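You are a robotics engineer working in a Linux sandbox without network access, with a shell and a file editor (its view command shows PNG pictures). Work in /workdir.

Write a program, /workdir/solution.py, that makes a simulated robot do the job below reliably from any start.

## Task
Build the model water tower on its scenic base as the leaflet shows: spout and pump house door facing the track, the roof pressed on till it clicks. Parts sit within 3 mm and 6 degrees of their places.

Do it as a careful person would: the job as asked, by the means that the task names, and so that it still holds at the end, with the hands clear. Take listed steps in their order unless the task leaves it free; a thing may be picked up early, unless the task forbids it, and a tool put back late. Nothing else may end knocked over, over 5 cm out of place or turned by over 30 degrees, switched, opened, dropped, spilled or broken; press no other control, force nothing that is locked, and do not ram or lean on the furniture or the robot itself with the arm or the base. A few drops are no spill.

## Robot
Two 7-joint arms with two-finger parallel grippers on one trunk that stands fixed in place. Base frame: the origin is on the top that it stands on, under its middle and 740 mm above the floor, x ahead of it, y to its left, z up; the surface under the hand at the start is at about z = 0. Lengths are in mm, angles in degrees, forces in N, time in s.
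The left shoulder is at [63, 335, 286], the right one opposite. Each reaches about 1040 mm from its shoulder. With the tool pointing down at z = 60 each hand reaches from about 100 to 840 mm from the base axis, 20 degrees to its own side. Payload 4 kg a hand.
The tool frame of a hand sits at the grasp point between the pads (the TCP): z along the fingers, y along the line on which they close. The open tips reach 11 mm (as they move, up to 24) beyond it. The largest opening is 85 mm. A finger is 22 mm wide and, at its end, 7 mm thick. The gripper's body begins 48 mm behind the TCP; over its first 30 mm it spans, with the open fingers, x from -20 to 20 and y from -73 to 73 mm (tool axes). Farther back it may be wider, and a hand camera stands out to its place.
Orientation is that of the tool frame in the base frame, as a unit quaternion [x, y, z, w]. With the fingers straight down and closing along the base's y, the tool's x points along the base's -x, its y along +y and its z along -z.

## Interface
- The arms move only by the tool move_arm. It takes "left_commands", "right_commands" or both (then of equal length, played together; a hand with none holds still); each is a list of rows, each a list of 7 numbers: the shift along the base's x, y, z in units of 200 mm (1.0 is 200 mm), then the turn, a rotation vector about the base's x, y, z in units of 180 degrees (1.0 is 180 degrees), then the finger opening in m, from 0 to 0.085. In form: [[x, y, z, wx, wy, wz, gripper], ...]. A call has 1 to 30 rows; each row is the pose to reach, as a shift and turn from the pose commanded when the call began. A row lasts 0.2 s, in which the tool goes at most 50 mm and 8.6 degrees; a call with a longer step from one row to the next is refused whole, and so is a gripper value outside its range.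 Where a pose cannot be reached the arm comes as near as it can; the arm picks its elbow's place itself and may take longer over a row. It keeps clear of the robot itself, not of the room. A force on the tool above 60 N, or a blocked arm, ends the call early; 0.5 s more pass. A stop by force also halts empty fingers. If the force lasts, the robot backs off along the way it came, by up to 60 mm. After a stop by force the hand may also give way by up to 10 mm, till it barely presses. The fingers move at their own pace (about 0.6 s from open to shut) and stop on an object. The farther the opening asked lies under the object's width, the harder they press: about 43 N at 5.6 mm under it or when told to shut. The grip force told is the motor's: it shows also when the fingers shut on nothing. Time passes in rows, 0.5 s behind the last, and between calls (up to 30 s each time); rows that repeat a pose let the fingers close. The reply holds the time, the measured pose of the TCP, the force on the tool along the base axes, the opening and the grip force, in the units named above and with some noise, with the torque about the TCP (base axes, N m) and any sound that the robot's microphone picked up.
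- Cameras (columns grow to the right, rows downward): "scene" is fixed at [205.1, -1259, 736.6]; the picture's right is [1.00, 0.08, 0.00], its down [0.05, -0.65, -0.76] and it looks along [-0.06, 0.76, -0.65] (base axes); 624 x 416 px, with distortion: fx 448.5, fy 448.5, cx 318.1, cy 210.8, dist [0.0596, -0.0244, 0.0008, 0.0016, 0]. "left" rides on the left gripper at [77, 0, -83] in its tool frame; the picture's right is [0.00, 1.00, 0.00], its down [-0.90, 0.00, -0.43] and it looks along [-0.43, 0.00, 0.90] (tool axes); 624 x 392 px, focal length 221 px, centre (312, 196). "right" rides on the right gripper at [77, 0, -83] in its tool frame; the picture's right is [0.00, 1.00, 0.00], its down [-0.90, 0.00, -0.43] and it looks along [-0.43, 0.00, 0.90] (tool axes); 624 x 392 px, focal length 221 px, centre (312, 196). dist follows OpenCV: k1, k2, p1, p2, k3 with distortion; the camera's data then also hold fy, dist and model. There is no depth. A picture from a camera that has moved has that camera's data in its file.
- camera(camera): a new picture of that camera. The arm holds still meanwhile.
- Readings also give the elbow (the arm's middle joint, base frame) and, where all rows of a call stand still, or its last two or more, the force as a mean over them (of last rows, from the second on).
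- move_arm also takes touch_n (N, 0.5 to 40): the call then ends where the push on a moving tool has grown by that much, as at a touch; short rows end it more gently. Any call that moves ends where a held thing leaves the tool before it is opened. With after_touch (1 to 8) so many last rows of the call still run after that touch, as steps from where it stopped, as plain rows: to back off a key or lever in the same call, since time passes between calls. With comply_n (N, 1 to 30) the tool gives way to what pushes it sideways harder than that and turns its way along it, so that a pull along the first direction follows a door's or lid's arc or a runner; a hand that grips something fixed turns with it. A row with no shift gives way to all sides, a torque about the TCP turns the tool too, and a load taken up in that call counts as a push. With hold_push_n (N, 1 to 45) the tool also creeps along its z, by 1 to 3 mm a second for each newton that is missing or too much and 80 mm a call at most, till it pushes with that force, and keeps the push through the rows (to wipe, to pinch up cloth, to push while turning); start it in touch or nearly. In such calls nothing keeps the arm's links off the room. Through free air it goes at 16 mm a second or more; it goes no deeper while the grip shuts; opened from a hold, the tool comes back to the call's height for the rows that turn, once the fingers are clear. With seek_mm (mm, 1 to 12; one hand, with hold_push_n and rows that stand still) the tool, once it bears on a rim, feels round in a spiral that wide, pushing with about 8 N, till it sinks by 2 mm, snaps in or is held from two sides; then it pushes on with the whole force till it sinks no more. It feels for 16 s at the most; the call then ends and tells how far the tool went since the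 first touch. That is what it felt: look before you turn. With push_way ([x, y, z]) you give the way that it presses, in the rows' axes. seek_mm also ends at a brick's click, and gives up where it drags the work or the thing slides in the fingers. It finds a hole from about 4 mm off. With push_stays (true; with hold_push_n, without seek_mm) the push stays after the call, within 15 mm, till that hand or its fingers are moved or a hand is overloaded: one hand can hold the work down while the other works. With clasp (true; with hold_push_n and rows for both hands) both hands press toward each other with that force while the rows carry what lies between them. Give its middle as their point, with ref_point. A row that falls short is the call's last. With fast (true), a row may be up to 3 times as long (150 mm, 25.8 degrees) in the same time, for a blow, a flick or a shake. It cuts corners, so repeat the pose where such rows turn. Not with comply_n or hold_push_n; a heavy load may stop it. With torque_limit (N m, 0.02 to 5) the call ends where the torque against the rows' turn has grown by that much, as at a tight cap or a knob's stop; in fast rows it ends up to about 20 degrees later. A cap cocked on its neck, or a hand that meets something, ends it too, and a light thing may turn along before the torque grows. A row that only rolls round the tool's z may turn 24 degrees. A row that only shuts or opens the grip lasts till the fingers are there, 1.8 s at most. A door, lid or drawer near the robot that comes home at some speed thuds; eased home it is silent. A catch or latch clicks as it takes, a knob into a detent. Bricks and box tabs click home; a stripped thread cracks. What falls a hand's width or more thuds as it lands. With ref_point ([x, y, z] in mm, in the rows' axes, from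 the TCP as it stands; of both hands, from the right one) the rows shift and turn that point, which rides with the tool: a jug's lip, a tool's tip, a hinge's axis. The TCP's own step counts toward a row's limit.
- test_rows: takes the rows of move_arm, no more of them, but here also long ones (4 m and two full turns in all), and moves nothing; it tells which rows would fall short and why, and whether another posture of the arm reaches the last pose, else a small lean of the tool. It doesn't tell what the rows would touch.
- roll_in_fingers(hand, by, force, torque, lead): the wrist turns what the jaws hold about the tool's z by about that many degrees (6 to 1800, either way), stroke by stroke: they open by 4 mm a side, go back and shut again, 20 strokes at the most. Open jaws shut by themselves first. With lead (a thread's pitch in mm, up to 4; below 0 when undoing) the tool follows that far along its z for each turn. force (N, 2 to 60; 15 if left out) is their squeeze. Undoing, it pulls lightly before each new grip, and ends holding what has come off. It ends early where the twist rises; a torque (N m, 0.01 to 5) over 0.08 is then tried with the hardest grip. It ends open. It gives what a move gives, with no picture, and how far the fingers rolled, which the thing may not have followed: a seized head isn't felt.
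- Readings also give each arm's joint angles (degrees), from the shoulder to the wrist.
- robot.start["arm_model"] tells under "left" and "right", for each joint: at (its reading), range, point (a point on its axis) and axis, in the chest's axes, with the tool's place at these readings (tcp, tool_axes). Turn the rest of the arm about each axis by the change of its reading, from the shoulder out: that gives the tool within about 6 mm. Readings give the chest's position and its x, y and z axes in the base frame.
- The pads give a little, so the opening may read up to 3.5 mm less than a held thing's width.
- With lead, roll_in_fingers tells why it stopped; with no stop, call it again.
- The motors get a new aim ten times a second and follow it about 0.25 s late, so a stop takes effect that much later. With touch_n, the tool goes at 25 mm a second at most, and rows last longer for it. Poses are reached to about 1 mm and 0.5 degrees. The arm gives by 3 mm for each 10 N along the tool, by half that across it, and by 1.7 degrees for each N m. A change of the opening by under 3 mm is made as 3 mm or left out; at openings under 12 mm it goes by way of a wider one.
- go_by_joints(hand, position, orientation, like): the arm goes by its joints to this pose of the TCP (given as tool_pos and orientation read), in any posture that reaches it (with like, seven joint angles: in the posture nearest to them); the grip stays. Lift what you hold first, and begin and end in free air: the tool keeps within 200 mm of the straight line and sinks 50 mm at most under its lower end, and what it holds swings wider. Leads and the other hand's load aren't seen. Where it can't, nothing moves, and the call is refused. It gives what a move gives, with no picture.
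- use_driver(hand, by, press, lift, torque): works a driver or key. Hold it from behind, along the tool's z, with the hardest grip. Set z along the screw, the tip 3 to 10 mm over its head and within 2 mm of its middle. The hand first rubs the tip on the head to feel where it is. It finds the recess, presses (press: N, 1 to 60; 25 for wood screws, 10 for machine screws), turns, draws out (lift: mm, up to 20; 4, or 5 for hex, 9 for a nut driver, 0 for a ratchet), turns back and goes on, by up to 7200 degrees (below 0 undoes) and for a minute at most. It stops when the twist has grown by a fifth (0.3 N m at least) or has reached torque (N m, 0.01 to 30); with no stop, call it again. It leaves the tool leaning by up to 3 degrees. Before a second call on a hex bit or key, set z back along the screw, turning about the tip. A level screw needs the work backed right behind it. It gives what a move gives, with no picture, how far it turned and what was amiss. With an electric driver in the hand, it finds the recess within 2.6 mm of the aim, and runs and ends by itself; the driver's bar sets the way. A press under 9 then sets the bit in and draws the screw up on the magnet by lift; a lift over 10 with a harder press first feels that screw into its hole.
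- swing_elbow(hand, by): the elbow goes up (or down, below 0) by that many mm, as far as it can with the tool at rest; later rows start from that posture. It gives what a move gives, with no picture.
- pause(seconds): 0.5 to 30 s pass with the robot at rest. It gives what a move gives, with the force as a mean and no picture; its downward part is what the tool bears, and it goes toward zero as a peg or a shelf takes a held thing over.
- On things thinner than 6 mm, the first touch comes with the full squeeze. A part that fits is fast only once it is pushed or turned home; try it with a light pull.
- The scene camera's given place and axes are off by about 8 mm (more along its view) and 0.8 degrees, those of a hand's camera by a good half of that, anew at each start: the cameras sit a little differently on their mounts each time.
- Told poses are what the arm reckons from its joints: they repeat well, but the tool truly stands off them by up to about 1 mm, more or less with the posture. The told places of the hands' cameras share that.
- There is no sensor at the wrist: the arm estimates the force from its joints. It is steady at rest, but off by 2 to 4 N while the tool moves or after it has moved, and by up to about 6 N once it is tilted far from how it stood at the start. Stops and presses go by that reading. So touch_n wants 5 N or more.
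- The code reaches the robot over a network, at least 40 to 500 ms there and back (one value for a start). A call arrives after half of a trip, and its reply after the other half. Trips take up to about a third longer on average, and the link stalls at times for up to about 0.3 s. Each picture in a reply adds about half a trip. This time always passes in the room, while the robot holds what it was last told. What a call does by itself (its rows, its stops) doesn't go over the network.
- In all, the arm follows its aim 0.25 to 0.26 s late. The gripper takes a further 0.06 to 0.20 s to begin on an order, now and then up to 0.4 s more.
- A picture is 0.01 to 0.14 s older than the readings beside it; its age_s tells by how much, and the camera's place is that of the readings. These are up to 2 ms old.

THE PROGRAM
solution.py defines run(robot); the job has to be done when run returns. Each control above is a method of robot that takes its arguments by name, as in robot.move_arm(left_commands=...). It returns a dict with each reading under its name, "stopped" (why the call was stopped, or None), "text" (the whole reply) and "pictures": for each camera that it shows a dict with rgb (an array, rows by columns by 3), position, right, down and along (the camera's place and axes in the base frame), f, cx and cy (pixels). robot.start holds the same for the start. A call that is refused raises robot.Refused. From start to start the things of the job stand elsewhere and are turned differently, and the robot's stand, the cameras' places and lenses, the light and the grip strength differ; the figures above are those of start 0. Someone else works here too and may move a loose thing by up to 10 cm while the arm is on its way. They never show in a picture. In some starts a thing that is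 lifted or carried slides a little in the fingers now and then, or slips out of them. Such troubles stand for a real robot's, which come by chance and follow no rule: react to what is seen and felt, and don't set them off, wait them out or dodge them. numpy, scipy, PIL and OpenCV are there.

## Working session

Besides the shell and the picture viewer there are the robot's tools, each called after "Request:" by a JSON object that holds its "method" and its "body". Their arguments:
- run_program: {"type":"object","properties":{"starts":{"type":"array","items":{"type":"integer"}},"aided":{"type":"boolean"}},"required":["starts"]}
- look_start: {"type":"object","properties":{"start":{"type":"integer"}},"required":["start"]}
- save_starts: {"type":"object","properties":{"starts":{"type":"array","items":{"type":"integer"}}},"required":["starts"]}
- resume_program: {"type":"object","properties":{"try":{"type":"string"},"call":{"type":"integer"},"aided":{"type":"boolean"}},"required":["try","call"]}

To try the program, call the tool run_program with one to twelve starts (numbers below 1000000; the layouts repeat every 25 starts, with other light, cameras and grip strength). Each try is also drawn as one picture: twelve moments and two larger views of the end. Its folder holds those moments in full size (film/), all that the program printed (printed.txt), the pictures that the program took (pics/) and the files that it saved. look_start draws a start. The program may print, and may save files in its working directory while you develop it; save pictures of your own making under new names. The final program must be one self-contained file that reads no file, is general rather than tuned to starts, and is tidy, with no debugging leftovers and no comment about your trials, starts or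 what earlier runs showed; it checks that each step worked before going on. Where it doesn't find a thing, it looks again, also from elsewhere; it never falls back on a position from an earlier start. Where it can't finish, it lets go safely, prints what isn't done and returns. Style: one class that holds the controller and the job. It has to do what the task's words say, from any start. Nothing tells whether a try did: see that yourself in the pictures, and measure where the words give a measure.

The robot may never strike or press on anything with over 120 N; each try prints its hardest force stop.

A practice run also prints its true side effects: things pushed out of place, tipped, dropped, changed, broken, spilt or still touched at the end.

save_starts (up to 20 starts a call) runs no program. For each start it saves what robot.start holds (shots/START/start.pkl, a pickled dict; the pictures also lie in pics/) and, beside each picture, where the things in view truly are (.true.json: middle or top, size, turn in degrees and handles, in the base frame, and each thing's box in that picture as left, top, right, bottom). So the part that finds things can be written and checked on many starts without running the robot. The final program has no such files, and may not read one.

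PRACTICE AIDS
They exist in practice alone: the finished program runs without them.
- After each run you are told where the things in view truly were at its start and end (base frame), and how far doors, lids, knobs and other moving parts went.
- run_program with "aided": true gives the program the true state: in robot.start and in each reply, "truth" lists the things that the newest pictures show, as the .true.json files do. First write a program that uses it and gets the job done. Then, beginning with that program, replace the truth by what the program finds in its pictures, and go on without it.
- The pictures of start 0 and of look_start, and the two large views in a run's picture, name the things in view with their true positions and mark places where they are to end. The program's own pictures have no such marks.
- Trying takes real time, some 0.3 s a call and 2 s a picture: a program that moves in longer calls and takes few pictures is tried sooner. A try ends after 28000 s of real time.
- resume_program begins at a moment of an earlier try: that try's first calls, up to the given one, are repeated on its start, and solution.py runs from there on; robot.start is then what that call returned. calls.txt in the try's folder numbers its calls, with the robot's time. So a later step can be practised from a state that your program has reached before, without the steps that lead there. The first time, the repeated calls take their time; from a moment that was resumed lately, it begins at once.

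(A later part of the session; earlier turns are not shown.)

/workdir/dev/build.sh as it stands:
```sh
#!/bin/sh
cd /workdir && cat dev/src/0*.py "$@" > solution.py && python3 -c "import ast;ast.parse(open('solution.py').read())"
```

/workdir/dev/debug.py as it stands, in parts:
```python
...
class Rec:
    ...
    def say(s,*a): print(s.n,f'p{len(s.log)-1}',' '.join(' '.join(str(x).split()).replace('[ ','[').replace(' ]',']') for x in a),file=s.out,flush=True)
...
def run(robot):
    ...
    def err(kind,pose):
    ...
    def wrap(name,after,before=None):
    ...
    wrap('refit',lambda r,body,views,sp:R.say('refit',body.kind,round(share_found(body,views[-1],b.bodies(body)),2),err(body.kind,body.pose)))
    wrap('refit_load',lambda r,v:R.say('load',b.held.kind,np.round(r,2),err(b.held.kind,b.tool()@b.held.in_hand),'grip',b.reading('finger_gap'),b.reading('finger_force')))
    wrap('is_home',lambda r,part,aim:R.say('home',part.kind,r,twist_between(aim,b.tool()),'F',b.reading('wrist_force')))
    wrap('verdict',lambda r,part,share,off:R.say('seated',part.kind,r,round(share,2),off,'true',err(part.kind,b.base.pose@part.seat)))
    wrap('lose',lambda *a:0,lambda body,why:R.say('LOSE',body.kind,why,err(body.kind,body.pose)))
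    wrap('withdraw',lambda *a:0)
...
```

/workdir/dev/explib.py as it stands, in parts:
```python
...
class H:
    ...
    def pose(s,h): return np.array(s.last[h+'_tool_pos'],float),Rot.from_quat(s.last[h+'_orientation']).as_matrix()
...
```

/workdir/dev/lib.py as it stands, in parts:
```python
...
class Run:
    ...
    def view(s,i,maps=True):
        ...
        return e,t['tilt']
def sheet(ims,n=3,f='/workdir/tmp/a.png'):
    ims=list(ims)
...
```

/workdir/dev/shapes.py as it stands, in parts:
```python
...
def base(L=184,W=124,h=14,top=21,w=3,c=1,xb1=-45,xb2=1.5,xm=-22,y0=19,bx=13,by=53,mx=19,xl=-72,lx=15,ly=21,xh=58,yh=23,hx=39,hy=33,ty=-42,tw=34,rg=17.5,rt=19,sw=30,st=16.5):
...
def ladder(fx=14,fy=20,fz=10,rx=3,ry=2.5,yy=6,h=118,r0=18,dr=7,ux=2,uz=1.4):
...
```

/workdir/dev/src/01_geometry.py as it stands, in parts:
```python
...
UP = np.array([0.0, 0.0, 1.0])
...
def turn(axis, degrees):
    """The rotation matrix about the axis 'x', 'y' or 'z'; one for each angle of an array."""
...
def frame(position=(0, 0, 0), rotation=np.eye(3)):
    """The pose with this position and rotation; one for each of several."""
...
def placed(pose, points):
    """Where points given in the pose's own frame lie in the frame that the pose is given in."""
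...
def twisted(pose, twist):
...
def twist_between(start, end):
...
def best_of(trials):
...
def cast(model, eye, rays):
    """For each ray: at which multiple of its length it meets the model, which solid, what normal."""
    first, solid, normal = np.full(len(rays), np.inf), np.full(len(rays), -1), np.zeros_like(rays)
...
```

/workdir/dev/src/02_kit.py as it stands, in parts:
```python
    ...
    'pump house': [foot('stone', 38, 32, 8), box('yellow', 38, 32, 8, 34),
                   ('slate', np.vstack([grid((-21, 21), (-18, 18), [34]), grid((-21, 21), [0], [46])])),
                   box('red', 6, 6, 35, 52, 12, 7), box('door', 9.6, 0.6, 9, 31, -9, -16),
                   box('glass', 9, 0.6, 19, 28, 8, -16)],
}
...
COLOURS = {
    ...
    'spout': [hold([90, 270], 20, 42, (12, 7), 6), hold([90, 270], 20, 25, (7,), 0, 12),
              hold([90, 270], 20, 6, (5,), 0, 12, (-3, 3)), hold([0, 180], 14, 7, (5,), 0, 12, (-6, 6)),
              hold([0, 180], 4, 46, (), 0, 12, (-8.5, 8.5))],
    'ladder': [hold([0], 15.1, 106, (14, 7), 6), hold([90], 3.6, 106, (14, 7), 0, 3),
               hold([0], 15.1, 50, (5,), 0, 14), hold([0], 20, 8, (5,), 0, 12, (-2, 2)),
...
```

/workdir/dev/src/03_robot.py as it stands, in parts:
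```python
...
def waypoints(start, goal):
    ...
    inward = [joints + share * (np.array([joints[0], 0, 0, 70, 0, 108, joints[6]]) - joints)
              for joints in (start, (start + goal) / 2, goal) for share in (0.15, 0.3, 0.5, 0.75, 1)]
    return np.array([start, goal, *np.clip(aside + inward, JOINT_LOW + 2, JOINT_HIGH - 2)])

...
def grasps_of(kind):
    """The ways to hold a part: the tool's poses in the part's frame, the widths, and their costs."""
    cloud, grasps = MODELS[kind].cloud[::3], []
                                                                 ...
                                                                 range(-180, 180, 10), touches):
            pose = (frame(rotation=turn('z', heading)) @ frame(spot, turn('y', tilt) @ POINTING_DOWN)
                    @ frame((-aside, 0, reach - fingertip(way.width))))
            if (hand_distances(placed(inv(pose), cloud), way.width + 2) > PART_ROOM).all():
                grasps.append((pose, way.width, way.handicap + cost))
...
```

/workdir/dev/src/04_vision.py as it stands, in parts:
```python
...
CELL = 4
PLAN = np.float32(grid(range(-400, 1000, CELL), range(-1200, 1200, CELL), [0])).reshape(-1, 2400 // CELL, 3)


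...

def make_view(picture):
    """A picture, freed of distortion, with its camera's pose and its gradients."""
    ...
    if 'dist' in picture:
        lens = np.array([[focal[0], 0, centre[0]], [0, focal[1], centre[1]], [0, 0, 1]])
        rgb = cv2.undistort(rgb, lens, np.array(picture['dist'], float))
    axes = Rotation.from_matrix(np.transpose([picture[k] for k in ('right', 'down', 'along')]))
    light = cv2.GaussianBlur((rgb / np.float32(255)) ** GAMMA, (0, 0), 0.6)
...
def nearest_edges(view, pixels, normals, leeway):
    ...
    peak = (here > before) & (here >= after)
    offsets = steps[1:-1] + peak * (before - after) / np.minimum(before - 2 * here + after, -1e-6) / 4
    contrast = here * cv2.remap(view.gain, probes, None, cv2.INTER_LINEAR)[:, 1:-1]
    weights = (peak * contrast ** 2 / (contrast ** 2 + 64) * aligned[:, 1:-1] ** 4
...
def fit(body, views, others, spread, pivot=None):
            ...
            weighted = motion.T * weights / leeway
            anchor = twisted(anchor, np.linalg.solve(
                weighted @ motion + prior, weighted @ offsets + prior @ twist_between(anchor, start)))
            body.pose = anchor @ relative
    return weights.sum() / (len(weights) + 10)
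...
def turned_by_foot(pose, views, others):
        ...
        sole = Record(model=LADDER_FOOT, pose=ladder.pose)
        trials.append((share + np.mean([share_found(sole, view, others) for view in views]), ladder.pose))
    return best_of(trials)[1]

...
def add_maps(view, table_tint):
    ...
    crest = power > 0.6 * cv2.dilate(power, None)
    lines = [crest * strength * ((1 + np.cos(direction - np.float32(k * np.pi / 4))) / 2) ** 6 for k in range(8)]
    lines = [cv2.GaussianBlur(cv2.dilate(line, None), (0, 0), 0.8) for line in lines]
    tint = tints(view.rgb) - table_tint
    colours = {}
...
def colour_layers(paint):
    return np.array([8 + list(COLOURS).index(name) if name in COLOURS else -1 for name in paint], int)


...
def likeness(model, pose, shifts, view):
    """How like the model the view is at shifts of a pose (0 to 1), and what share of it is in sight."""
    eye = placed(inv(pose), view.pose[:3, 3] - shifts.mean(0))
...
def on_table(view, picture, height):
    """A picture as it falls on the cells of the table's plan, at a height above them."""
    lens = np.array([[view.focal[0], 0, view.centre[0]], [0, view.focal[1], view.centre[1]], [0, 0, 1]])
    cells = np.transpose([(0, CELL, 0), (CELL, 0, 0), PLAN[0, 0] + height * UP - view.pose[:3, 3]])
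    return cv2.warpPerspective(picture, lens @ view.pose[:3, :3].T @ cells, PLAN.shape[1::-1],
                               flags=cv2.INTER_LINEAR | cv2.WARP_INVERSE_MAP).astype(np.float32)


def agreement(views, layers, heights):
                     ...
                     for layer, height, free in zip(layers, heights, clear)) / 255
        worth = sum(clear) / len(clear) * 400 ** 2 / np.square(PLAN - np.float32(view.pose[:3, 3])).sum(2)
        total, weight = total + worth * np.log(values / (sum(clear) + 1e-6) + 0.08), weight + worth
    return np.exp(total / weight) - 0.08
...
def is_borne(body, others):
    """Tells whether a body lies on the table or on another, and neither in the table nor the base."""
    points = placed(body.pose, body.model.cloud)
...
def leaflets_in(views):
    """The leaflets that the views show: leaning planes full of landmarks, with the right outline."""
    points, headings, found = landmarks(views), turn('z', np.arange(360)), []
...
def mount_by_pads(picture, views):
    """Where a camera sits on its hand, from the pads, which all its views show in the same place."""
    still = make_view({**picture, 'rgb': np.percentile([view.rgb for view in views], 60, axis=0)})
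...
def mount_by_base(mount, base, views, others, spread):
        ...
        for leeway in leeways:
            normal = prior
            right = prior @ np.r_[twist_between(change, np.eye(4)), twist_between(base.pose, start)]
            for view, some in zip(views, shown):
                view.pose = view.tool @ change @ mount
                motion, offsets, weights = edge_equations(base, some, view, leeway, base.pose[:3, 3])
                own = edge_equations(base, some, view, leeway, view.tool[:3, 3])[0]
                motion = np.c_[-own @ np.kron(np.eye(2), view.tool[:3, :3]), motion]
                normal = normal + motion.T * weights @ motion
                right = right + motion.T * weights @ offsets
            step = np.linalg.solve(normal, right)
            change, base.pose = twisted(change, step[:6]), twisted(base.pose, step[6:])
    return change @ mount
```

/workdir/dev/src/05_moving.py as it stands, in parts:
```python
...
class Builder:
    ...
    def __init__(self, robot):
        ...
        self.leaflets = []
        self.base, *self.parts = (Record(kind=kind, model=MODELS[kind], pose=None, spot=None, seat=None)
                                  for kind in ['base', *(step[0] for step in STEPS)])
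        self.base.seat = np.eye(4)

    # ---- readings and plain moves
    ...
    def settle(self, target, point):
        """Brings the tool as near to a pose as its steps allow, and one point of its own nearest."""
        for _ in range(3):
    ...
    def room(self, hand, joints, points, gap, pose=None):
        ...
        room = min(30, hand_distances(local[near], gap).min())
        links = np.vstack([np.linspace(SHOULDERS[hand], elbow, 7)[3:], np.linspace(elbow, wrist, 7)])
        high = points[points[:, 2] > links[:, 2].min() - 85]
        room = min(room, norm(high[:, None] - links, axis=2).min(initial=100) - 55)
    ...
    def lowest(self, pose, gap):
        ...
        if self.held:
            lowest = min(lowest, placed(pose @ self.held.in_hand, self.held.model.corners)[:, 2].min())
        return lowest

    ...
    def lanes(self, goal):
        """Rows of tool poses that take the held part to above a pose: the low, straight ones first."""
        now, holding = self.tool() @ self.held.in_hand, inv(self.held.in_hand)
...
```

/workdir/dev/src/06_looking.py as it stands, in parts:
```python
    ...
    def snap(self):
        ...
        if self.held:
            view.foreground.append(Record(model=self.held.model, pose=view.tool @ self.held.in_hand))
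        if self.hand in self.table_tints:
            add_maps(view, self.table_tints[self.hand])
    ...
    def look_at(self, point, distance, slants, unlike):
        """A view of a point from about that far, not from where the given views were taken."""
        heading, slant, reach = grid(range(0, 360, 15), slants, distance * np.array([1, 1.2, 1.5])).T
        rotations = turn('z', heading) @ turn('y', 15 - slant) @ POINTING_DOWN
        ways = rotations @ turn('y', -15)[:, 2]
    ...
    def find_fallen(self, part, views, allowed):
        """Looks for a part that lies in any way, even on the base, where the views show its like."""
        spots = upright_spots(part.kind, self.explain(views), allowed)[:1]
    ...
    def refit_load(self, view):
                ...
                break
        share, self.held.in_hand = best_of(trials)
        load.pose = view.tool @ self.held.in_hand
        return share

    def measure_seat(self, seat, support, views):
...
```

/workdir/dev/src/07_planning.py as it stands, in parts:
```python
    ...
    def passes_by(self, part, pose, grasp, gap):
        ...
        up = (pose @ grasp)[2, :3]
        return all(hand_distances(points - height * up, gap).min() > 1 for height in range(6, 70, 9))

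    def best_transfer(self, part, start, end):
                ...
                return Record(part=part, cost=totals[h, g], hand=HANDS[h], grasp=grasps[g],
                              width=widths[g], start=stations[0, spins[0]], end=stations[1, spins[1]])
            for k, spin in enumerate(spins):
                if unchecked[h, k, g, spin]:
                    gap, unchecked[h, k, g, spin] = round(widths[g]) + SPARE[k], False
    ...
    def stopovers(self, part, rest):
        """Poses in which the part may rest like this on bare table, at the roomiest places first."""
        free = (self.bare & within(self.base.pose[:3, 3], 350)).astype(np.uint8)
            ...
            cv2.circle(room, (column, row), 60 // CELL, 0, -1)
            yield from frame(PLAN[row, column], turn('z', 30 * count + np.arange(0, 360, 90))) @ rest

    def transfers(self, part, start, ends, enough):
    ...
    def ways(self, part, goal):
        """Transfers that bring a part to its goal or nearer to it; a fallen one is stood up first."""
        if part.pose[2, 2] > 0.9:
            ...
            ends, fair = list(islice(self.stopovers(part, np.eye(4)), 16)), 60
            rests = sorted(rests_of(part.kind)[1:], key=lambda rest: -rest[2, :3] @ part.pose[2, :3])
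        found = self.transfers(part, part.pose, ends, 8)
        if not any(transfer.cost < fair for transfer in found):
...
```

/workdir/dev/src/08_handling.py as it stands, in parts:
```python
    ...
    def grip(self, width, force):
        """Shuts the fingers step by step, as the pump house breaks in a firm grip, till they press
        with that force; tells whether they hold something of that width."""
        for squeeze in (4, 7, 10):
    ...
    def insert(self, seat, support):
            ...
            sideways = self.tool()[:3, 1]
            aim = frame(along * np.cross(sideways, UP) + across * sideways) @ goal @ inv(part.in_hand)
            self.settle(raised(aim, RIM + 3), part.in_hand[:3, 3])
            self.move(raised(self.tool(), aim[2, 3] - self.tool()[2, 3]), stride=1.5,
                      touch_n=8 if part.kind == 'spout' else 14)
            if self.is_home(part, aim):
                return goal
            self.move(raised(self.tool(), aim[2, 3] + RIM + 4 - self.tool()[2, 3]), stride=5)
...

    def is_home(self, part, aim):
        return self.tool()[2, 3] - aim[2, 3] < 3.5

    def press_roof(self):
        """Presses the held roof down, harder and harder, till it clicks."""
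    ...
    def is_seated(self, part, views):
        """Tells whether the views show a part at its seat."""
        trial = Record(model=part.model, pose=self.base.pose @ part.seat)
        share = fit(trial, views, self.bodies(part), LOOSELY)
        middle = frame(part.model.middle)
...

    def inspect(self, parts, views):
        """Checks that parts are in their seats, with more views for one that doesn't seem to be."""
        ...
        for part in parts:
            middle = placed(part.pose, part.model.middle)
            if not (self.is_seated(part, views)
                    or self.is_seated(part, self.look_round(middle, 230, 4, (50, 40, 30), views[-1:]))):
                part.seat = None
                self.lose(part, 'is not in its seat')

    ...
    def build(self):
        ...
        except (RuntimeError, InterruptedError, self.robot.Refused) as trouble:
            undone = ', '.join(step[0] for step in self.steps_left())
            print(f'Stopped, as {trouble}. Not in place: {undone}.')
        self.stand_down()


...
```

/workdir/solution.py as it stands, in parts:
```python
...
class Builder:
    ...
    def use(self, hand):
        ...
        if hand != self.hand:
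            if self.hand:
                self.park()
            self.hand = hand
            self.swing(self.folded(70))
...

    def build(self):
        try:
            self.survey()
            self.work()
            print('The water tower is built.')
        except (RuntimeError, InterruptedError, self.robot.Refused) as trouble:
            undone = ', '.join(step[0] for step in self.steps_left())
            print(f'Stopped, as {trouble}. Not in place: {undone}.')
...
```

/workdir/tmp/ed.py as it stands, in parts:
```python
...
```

View /workdir/runs/026_start52/film.png

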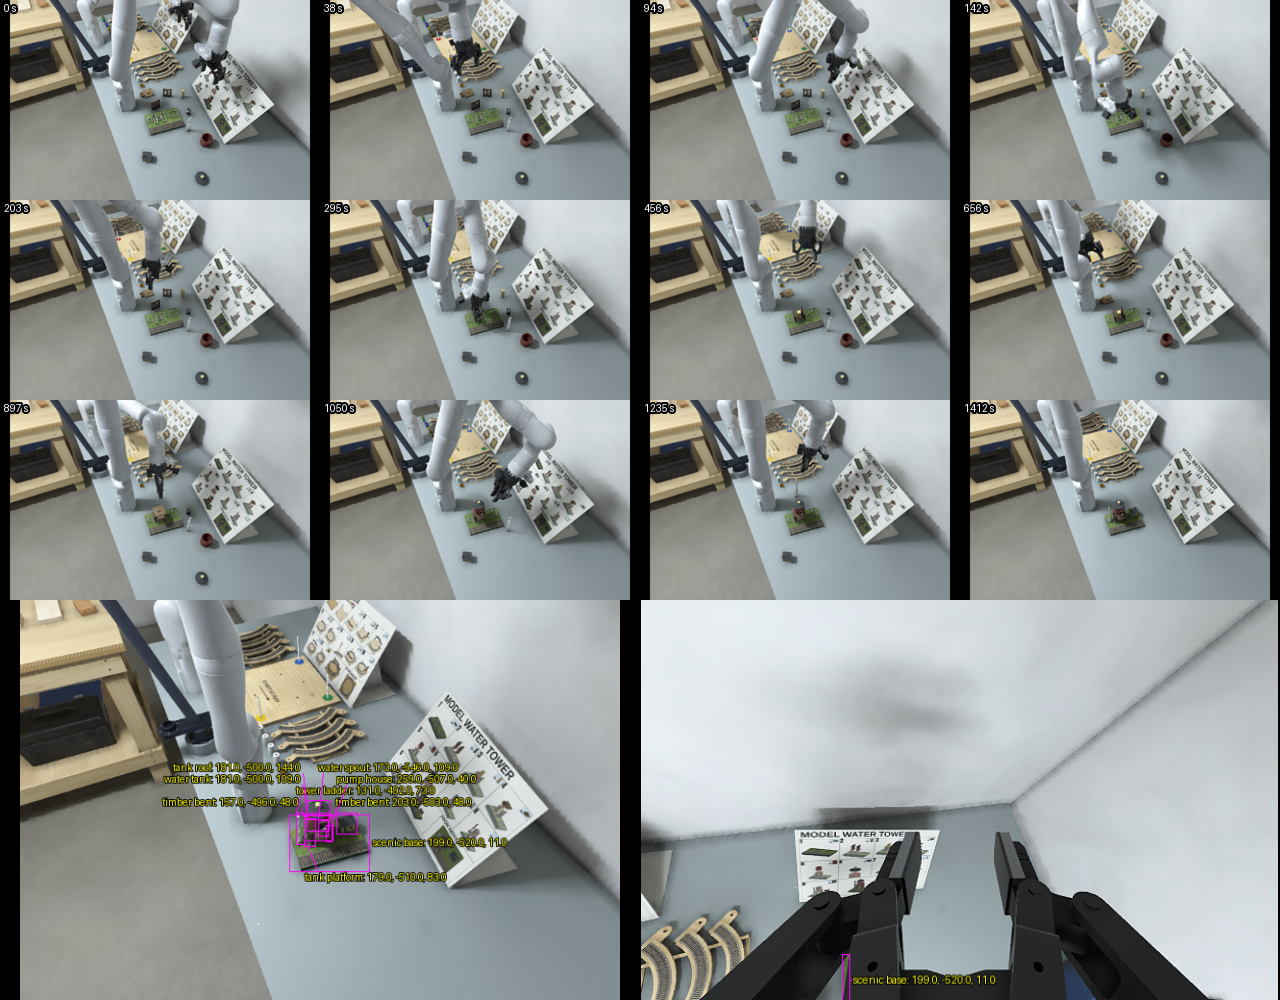

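```bash
cd /workdir && cp -r dev/src dev/src_v2 && cat > tmp/t1.py <<'EOF'
import sys; sys.path.insert(0,'/workdir/tmp')
from ed import rep, between
rep('01','''"""For each ray: at which multiple of its length it meets the model, which solid, what normal."""''',
 '''"""For each ray: at which multiple of its length it meets the model, which solid, and the
    normal there."""''')
rep('02','''                   ('slate', np.vstack([grid((-21, 21), (-18, 18), [34]), grid((-21, 21), [0], [46])])),
''','''                   ('slate', np.vstack([grid((-21, 21), (-18, 18), [34]),
                                        grid((-21, 21), [0], [46])])),
''')
rep('02','''              hold([90, 270], 20, 6, (5,), 0, 12, (-3, 3)), hold([0, 180], 14, 7, (5,), 0, 12, (-6, 6)),
''','''              hold([90, 270], 20, 6, (5,), 0, 12, (-3, 3)),
              hold([0, 180], 14, 7, (5,), 0, 12, (-6, 6)),
''')
rep('03','''              for joints in (start, (start + goal) / 2, goal) for share in (0.15, 0.3, 0.5, 0.75, 1)]''',
'''              for joints in (start, (start + goal) / 2, goal)
              for share in (0.15, 0.3, 0.5, 0.75, 1)]''')
rep('03','''"""The ways to hold a part: the tool's poses in the part's frame, the widths, and their costs."""''',
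'''"""The ways to hold a part: the tool's poses in the part's frame, the widths, the costs."""''')
rep('03','''            pose = (frame(rotation=turn('z', heading)) @ frame(spot, turn('y', tilt) @ POINTING_DOWN)
''','''            pose = (frame(rotation=turn('z', heading))
                    @ frame(spot, turn('y', tilt) @ POINTING_DOWN)
''')
rep('04','''PLAN = np.float32(grid(range(-400, 1000, CELL), range(-1200, 1200, CELL), [0])).reshape(-1, 2400 // CELL, 3)
''','''PLAN = np.float32([[(x, y, 0) for y in range(-1200, 1200, CELL)] for x in range(-400, 1000, CELL)])
''')
rep('04','''def make_view(picture):''','''def lens_of(focal, centre):
    return np.array([[focal[0], 0, centre[0]], [0, focal[1], centre[1]], [0, 0, 1]])


def make_view(picture):''')
rep('04','''        lens = np.array([[focal[0], 0, centre[0]], [0, focal[1], centre[1]], [0, 0, 1]])
        rgb = cv2.undistort(rgb, lens, np.array(picture['dist'], float))
''','''        rgb = cv2.undistort(rgb, lens_of(focal, centre), np.array(picture['dist'], float))
''')
rep('04','''    lens = np.array([[view.focal[0], 0, view.centre[0]], [0, view.focal[1], view.centre[1]], [0, 0, 1]])
    cells = np.transpose([(0, CELL, 0), (CELL, 0, 0), PLAN[0, 0] + height * UP - view.pose[:3, 3]])
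    return cv2.warpPerspective(picture, lens @ view.pose[:3, :3].T @ cells, PLAN.shape[1::-1],
''','''    cells = np.transpose([(0, CELL, 0), (CELL, 0, 0), PLAN[0, 0] + height * UP - view.pose[:3, 3]])
    warp = lens_of(view.focal, view.centre) @ view.pose[:3, :3].T @ cells
    return cv2.warpPerspective(picture, warp, PLAN.shape[1::-1],
''')
rep('04','''    offsets = steps[1:-1] + peak * (before - after) / np.minimum(before - 2 * here + after, -1e-6) / 4
''','''    bend = np.minimum(before - 2 * here + after, -1e-6)
    offsets = steps[1:-1] + peak * (before - after) / bend / 4
''')
rep('04','''            anchor = twisted(anchor, np.linalg.solve(
                weighted @ motion + prior, weighted @ offsets + prior @ twist_between(anchor, start)))
''','''            pull = weighted @ offsets + prior @ twist_between(anchor, start)
            anchor = twisted(anchor, np.linalg.solve(weighted @ motion + prior, pull))
''')
rep('04','''        trials.append((share + np.mean([share_found(sole, view, others) for view in views]), ladder.pose))
''','''        share += np.mean([share_found(sole, view, others) for view in views])
        trials.append((share, ladder.pose))
''')
rep('04','''    lines = [crest * strength * ((1 + np.cos(direction - np.float32(k * np.pi / 4))) / 2) ** 6 for k in range(8)]
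''','''    lines = [crest * strength * ((1 + np.cos(direction - np.float32(k * np.pi / 4))) / 2) ** 6
             for k in range(8)]
''')
rep('04','''    return np.array([8 + list(COLOURS).index(name) if name in COLOURS else -1 for name in paint], int)
''','''    return np.array([8 + list(COLOURS).index(name) for name in paint], int)
''')
rep('04','''"""How like the model the view is at shifts of a pose (0 to 1), and what share of it is in sight."""''',
'''"""How like the model the view is at shifts of a pose (0 to 1), and how much of it shows."""''')
rep('04','''        worth = sum(clear) / len(clear) * 400 ** 2 / np.square(PLAN - np.float32(view.pose[:3, 3])).sum(2)
''','''        nearness = 400 ** 2 / np.square(PLAN - np.float32(view.pose[:3, 3])).sum(2)
        worth = sum(clear) / len(clear) * nearness
''')
rep('04','''"""Tells whether a body lies on the table or on another, and neither in the table nor the base."""''',
'''"""Tells whether a body lies on the table or on another, sunk in neither table nor base."""''')
rep('04','''"""The leaflets that the views show: leaning planes full of landmarks, with the right outline."""''',
'''"""The leaflets in the views: leaning planes full of landmarks, with the right outline."""''')
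rep('04','''"""Where a camera sits on its hand, from the pads, which all its views show in the same place."""''',
'''"""Where a camera sits on its hand, from the pads, which all its views show in one place."""''')
rep('04','''            normal = prior
            right = prior @ np.r_[twist_between(change, np.eye(4)), twist_between(base.pose, start)]
''','''            normal = prior
            pull = prior @ np.r_[twist_between(change, np.eye(4)), twist_between(base.pose, start)]
''')
rep('04','''                motion, offsets, weights = edge_equations(base, some, view, leeway, base.pose[:3, 3])
                own = edge_equations(base, some, view, leeway, view.tool[:3, 3])[0]
''','''                (motion, offsets, weights), (own, _, _) = (
                    edge_equations(base, some, view, leeway, pivot[:3, 3])
                    for pivot in (base.pose, view.tool))
''')
rep('04','''                right = right + motion.T * weights @ offsets
            step = np.linalg.solve(normal, right)
''','''                pull = pull + motion.T * weights @ offsets
            step = np.linalg.solve(normal, pull)
''')
rep('05','''        self.base, *self.parts = (Record(kind=kind, model=MODELS[kind], pose=None, spot=None, seat=None)
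                                  for kind in ['base', *(step[0] for step in STEPS)])
''','''        self.base, *self.parts = (
            Record(kind=kind, model=MODELS[kind], pose=None, spot=None, seat=None)
            for kind in ['base', *(step[0] for step in STEPS)])
''')
rep('05','''"""Brings the tool as near to a pose as its steps allow, and one point of its own nearest."""''',
'''"""Brings the tool as near to a pose as its steps allow, and one point on it nearest."""''')
rep('05','''        links = np.vstack([np.linspace(SHOULDERS[hand], elbow, 7)[3:], np.linspace(elbow, wrist, 7)])
''','''        links = np.r_[np.linspace(SHOULDERS[hand], elbow, 7)[3:], np.linspace(elbow, wrist, 7)]
''')
rep('05','''            lowest = min(lowest, placed(pose @ self.held.in_hand, self.held.model.corners)[:, 2].min())
''','''            corners = placed(pose @ self.held.in_hand, self.held.model.corners)
            lowest = min(lowest, corners[:, 2].min())
''')
rep('05','''"""Rows of tool poses that take the held part to above a pose: the low, straight ones first."""''',
'''"""Rows of tool poses that take the held part to above a pose; low, straight ones first."""''')
rep('06','''            view.foreground.append(Record(model=self.held.model, pose=view.tool @ self.held.in_hand))
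''','''            load = Record(model=self.held.model, pose=view.tool @ self.held.in_hand)
            view.foreground.append(load)
''')
rep('06','''        heading, slant, reach = grid(range(0, 360, 15), slants, distance * np.array([1, 1.2, 1.5])).T
''','''        reaches = distance * np.array([1, 1.2, 1.5])
        heading, slant, reach = grid(range(0, 360, 15), slants, reaches).T
''')
rep('06','''"""Looks for a part that lies in any way, even on the base, where the views show its like."""''',
'''"""Looks for a part that lies in any way, even on the base, where views show its like."""''')
rep('06','''        share, self.held.in_hand = best_of(trials)
        load.pose = view.tool @ self.held.in_hand
        return share
''','''        _, self.held.in_hand = best_of(trials)
        load.pose = view.tool @ self.held.in_hand
''')
rep('07','''        return all(hand_distances(points - height * up, gap).min() > 1 for height in range(6, 70, 9))
''','''        return all(hand_distances(points - lift * up, gap).min() > 1 for lift in range(6, 70, 9))
''')
rep('07','''                              width=widths[g], start=stations[0, spins[0]], end=stations[1, spins[1]])
''','''                              width=widths[g], start=stations[0, spins[0]],
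                              end=stations[1, spins[1]])
''')
rep('07','''"""Poses in which the part may rest like this on bare table, at the roomiest places first."""''',
'''"""Poses in which the part may rest like this on bare table, the roomiest places first."""''')
rep('07','''            yield from frame(PLAN[row, column], turn('z', 30 * count + np.arange(0, 360, 90))) @ rest
''','''            headings = turn('z', 30 * count + np.arange(0, 360, 90))
            yield from frame(PLAN[row, column], headings) @ rest
''')
rep('07','''"""Transfers that bring a part to its goal or nearer to it; a fallen one is stood up first."""''',
'''"""Transfers that bring a part to its goal or nearer; a fallen one is stood up first."""''')
rep('07','''            rests = sorted(rests_of(part.kind)[1:], key=lambda rest: -rest[2, :3] @ part.pose[2, :3])
''','''            up = part.pose[2, :3]
            rests = sorted(rests_of(part.kind)[1:], key=lambda rest: -rest[2, :3] @ up)
''')
rep('08','''            aim = frame(along * np.cross(sideways, UP) + across * sideways) @ goal @ inv(part.in_hand)
''','''            nudge = frame(along * np.cross(sideways, UP) + across * sideways)
            aim = nudge @ goal @ inv(part.in_hand)
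''')
rep('08','''            if self.is_home(part, aim):
''','''            if self.tool()[2, 3] - aim[2, 3] < 3.5:
''')
rep('08','''    def is_home(self, part, aim):
        return self.tool()[2, 3] - aim[2, 3] < 3.5

''','')
between('08','''        trial = Record(model=part.model, pose=self.base.pose @ part.seat)
''','''    def inspect(self''','''        trial, others = Record(model=part.model, pose=self.base.pose @ part.seat), self.bodies(part)
        share = fit(trial, views, others, LOOSELY)
        middle = frame(part.model.middle)
        off = twist_between(self.base.pose @ part.seat @ middle, trial.pose @ middle)
        return (share > 0.33 and norm(off[:2]) < 3.3 and off[2] < 2.5 and norm(off[3:]) < 5
                and facing(part.kind, trial.pose, views, others) > 0)

''')
rep('08','''            middle = placed(part.pose, part.model.middle)
            if not (self.is_seated(part, views)
                    or self.is_seated(part, self.look_round(middle, 230, 4, (50, 40, 30), views[-1:]))):
                part.seat = None
''','''            if self.is_seated(part, views):
                continue
            middle = placed(part.pose, part.model.middle)
            if not self.is_seated(part, self.look_round(middle, 230, 4, (50, 40, 30), views[-1:])):
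                part.seat = None
''')
rep('08','''        """Shuts the fingers step by step, as the pump house breaks in a firm grip, till they press
        with that force; tells whether they hold something of that width."""''',
'''        """Shuts the fingers step by step, as the parts are frail, till they press with that force;
        tells whether they hold something of that width."""''')
rep('08','''            undone = ', '.join(step[0] for step in self.steps_left())
            print(f'Stopped, as {trouble}. Not in place: {undone}.')
        self.stand_down()
''','''            undone = ', '.join(step[0] for step in self.steps_left()) or 'the last inspection'
            print(f'Stopped, as {trouble}. Not done: {undone}.')
        finally:
            self.stand_down()
''')
EOF
python3 tmp/t1.py; awk 'length>100 {print FILENAME": "FNR": "length}' dev/src/0*.py; grep -n "colour_layers" dev/src/*.py
```

```text
dev/src/04_vision.py:225:def colour_layers(paint):
dev/src/04_vision.py:248:                                colour_layers(model.paint[face]))
dev/src/04_vision.py:316:    votes = cv2.GaussianBlur(agreement(views, colour_layers(model.paint[core]), skin[core, 2]),
dev/src/04_vision.py:318:    table = agreement(views, colour_layers(['table']), [0])
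dev/src/04_vision.py:346:    layer = np.bincount(colour_layers(model.paint[np.isin(model.paint, list(COLOURS))])).argmax()
dev/src/06_looking.py:121:        bare = agreement(views, colour_layers(['table']), [0]) > 0.4
```

```bash
cd /workdir && cat > tmp/t2.py <<'EOF'
import sys; sys.path.insert(0,'/workdir/tmp')
from ed import rep, between
rep('08','''        except (RuntimeError, InterruptedError, self.robot.Refused) as trouble:
''','''        except Exception as trouble:
''')
rep('08','''        finally:
            self.stand_down()
''','''        if self.hand:
            self.stand_down()
''')
rep('08','''    def build(self):
''','''    def build(self):
        """Does the whole job, or says what is left of it; either way the hands end clear."""
''')
s=open('/workdir/dev/debug.py').read()
a=s.index("    wrap('refit_load'"); z=s.index("    wrap('lose'")
s=s[:a]+'''    wrap('refit_load',lambda r,v:R.say('load',b.held.kind,err(b.held.kind,b.tool()@b.held.in_hand),'grip',b.reading('finger_gap'),b.reading('finger_force')))
    wrap('settle',lambda r,*a:R.say('try',b.held.kind))
    last={}
    oldfit=fit
    def newfit(body,*a):
        r=oldfit(body,*a); last.update(share=r,pose=body.pose); return r
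    globals()['fit']=newfit
    wrap('is_seated',lambda r,part,views:R.say('seated',part.kind,r,round(last['share'],2),twist_between(b.base.pose@part.seat@frame(part.model.middle),last['pose']@frame(part.model.middle)),'true',err(part.kind,b.base.pose@part.seat)))
    def traced(name):
        old=getattr(b,name)
        def f():
            try: return old()
            except Exception as e:
                if not isinstance(e,(RuntimeError,InterruptedError)): print(traceback.format_exc()[-1200:])
                raise
        setattr(b,name,f)
    traced('work'); traced('survey')
'''+s[z:]
open('/workdir/dev/debug.py','w').write(s)
EOF
python3 tmp/t2.py; sh dev/build.sh; cat > tmp/lint.py <<'EOF'
import ast,re,sys,builtins
src=open('/workdir/solution.py').read(); t=ast.parse(src)
names=[n.name for n in ast.walk(t) if isinstance(n,(ast.FunctionDef,ast.ClassDef))]
for n in t.body:
    if isinstance(n,ast.Assign):
        for x in n.targets: names+=[y.id for y in ast.walk(x) if isinstance(y,ast.Name)]
    if isinstance(n,(ast.Import,ast.ImportFrom)): names+=[a.asname or a.name for a in n.names]
for n in names:
    if len(re.findall(r'\b'+n+r'\b',src))<2: print('unused',n)
for f in ast.walk(t):
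    if isinstance(f,ast.FunctionDef):
        st={x.id for x in ast.walk(f) if isinstance(x,ast.Name) and isinstance(x.ctx,ast.Store)}|{a.arg for a in f.args.args}
        ld={x.id for x in ast.walk(f) if isinstance(x,ast.Name) and isinstance(x.ctx,ast.Load)}
        for v in st-ld-{'_','self'}: print('unused local',f.name,v)
        st|={a.arg for g in ast.walk(f) if isinstance(g,(ast.Lambda,ast.FunctionDef)) for a in g.args.args}|{g.name for g in ast.walk(f) if isinstance(g,(ast.FunctionDef,ast.ExceptHandler))}|({f.args.kwarg.arg} if f.args.kwarg else set())|({f.args.vararg.arg} if f.args.vararg else set())
        for v in ld-st-set(names)-set(dir(builtins)): print('free',f.name,v)
for i,l in enumerate(src.split('\n')):
    if len(l)>100 or l!=l.rstrip(): print('line',i+1)
print(len(src.split('\n')))
EOF
python3 tmp/lint.py | tr '\n' ';'; export OMP_NUM_THREADS=1 OPENBLAS_NUM_THREADS=1; time python3 -c "
import solution as s, numpy as np
print(s.PLAN.shape, s.PLAN.dtype, s.PLAN[1,2])"
```

```text
unused __init__;free outside model;free freedom self;free freedom points;free freedom gap;free is_free self;free is_free ends;free is_open lengths;free is_open nodes;1803;(350, 600, 3) float32 [ -396. -1192.     0.]
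real	0m1.507s
user	0m1.107s
sys	0m0.182s
```

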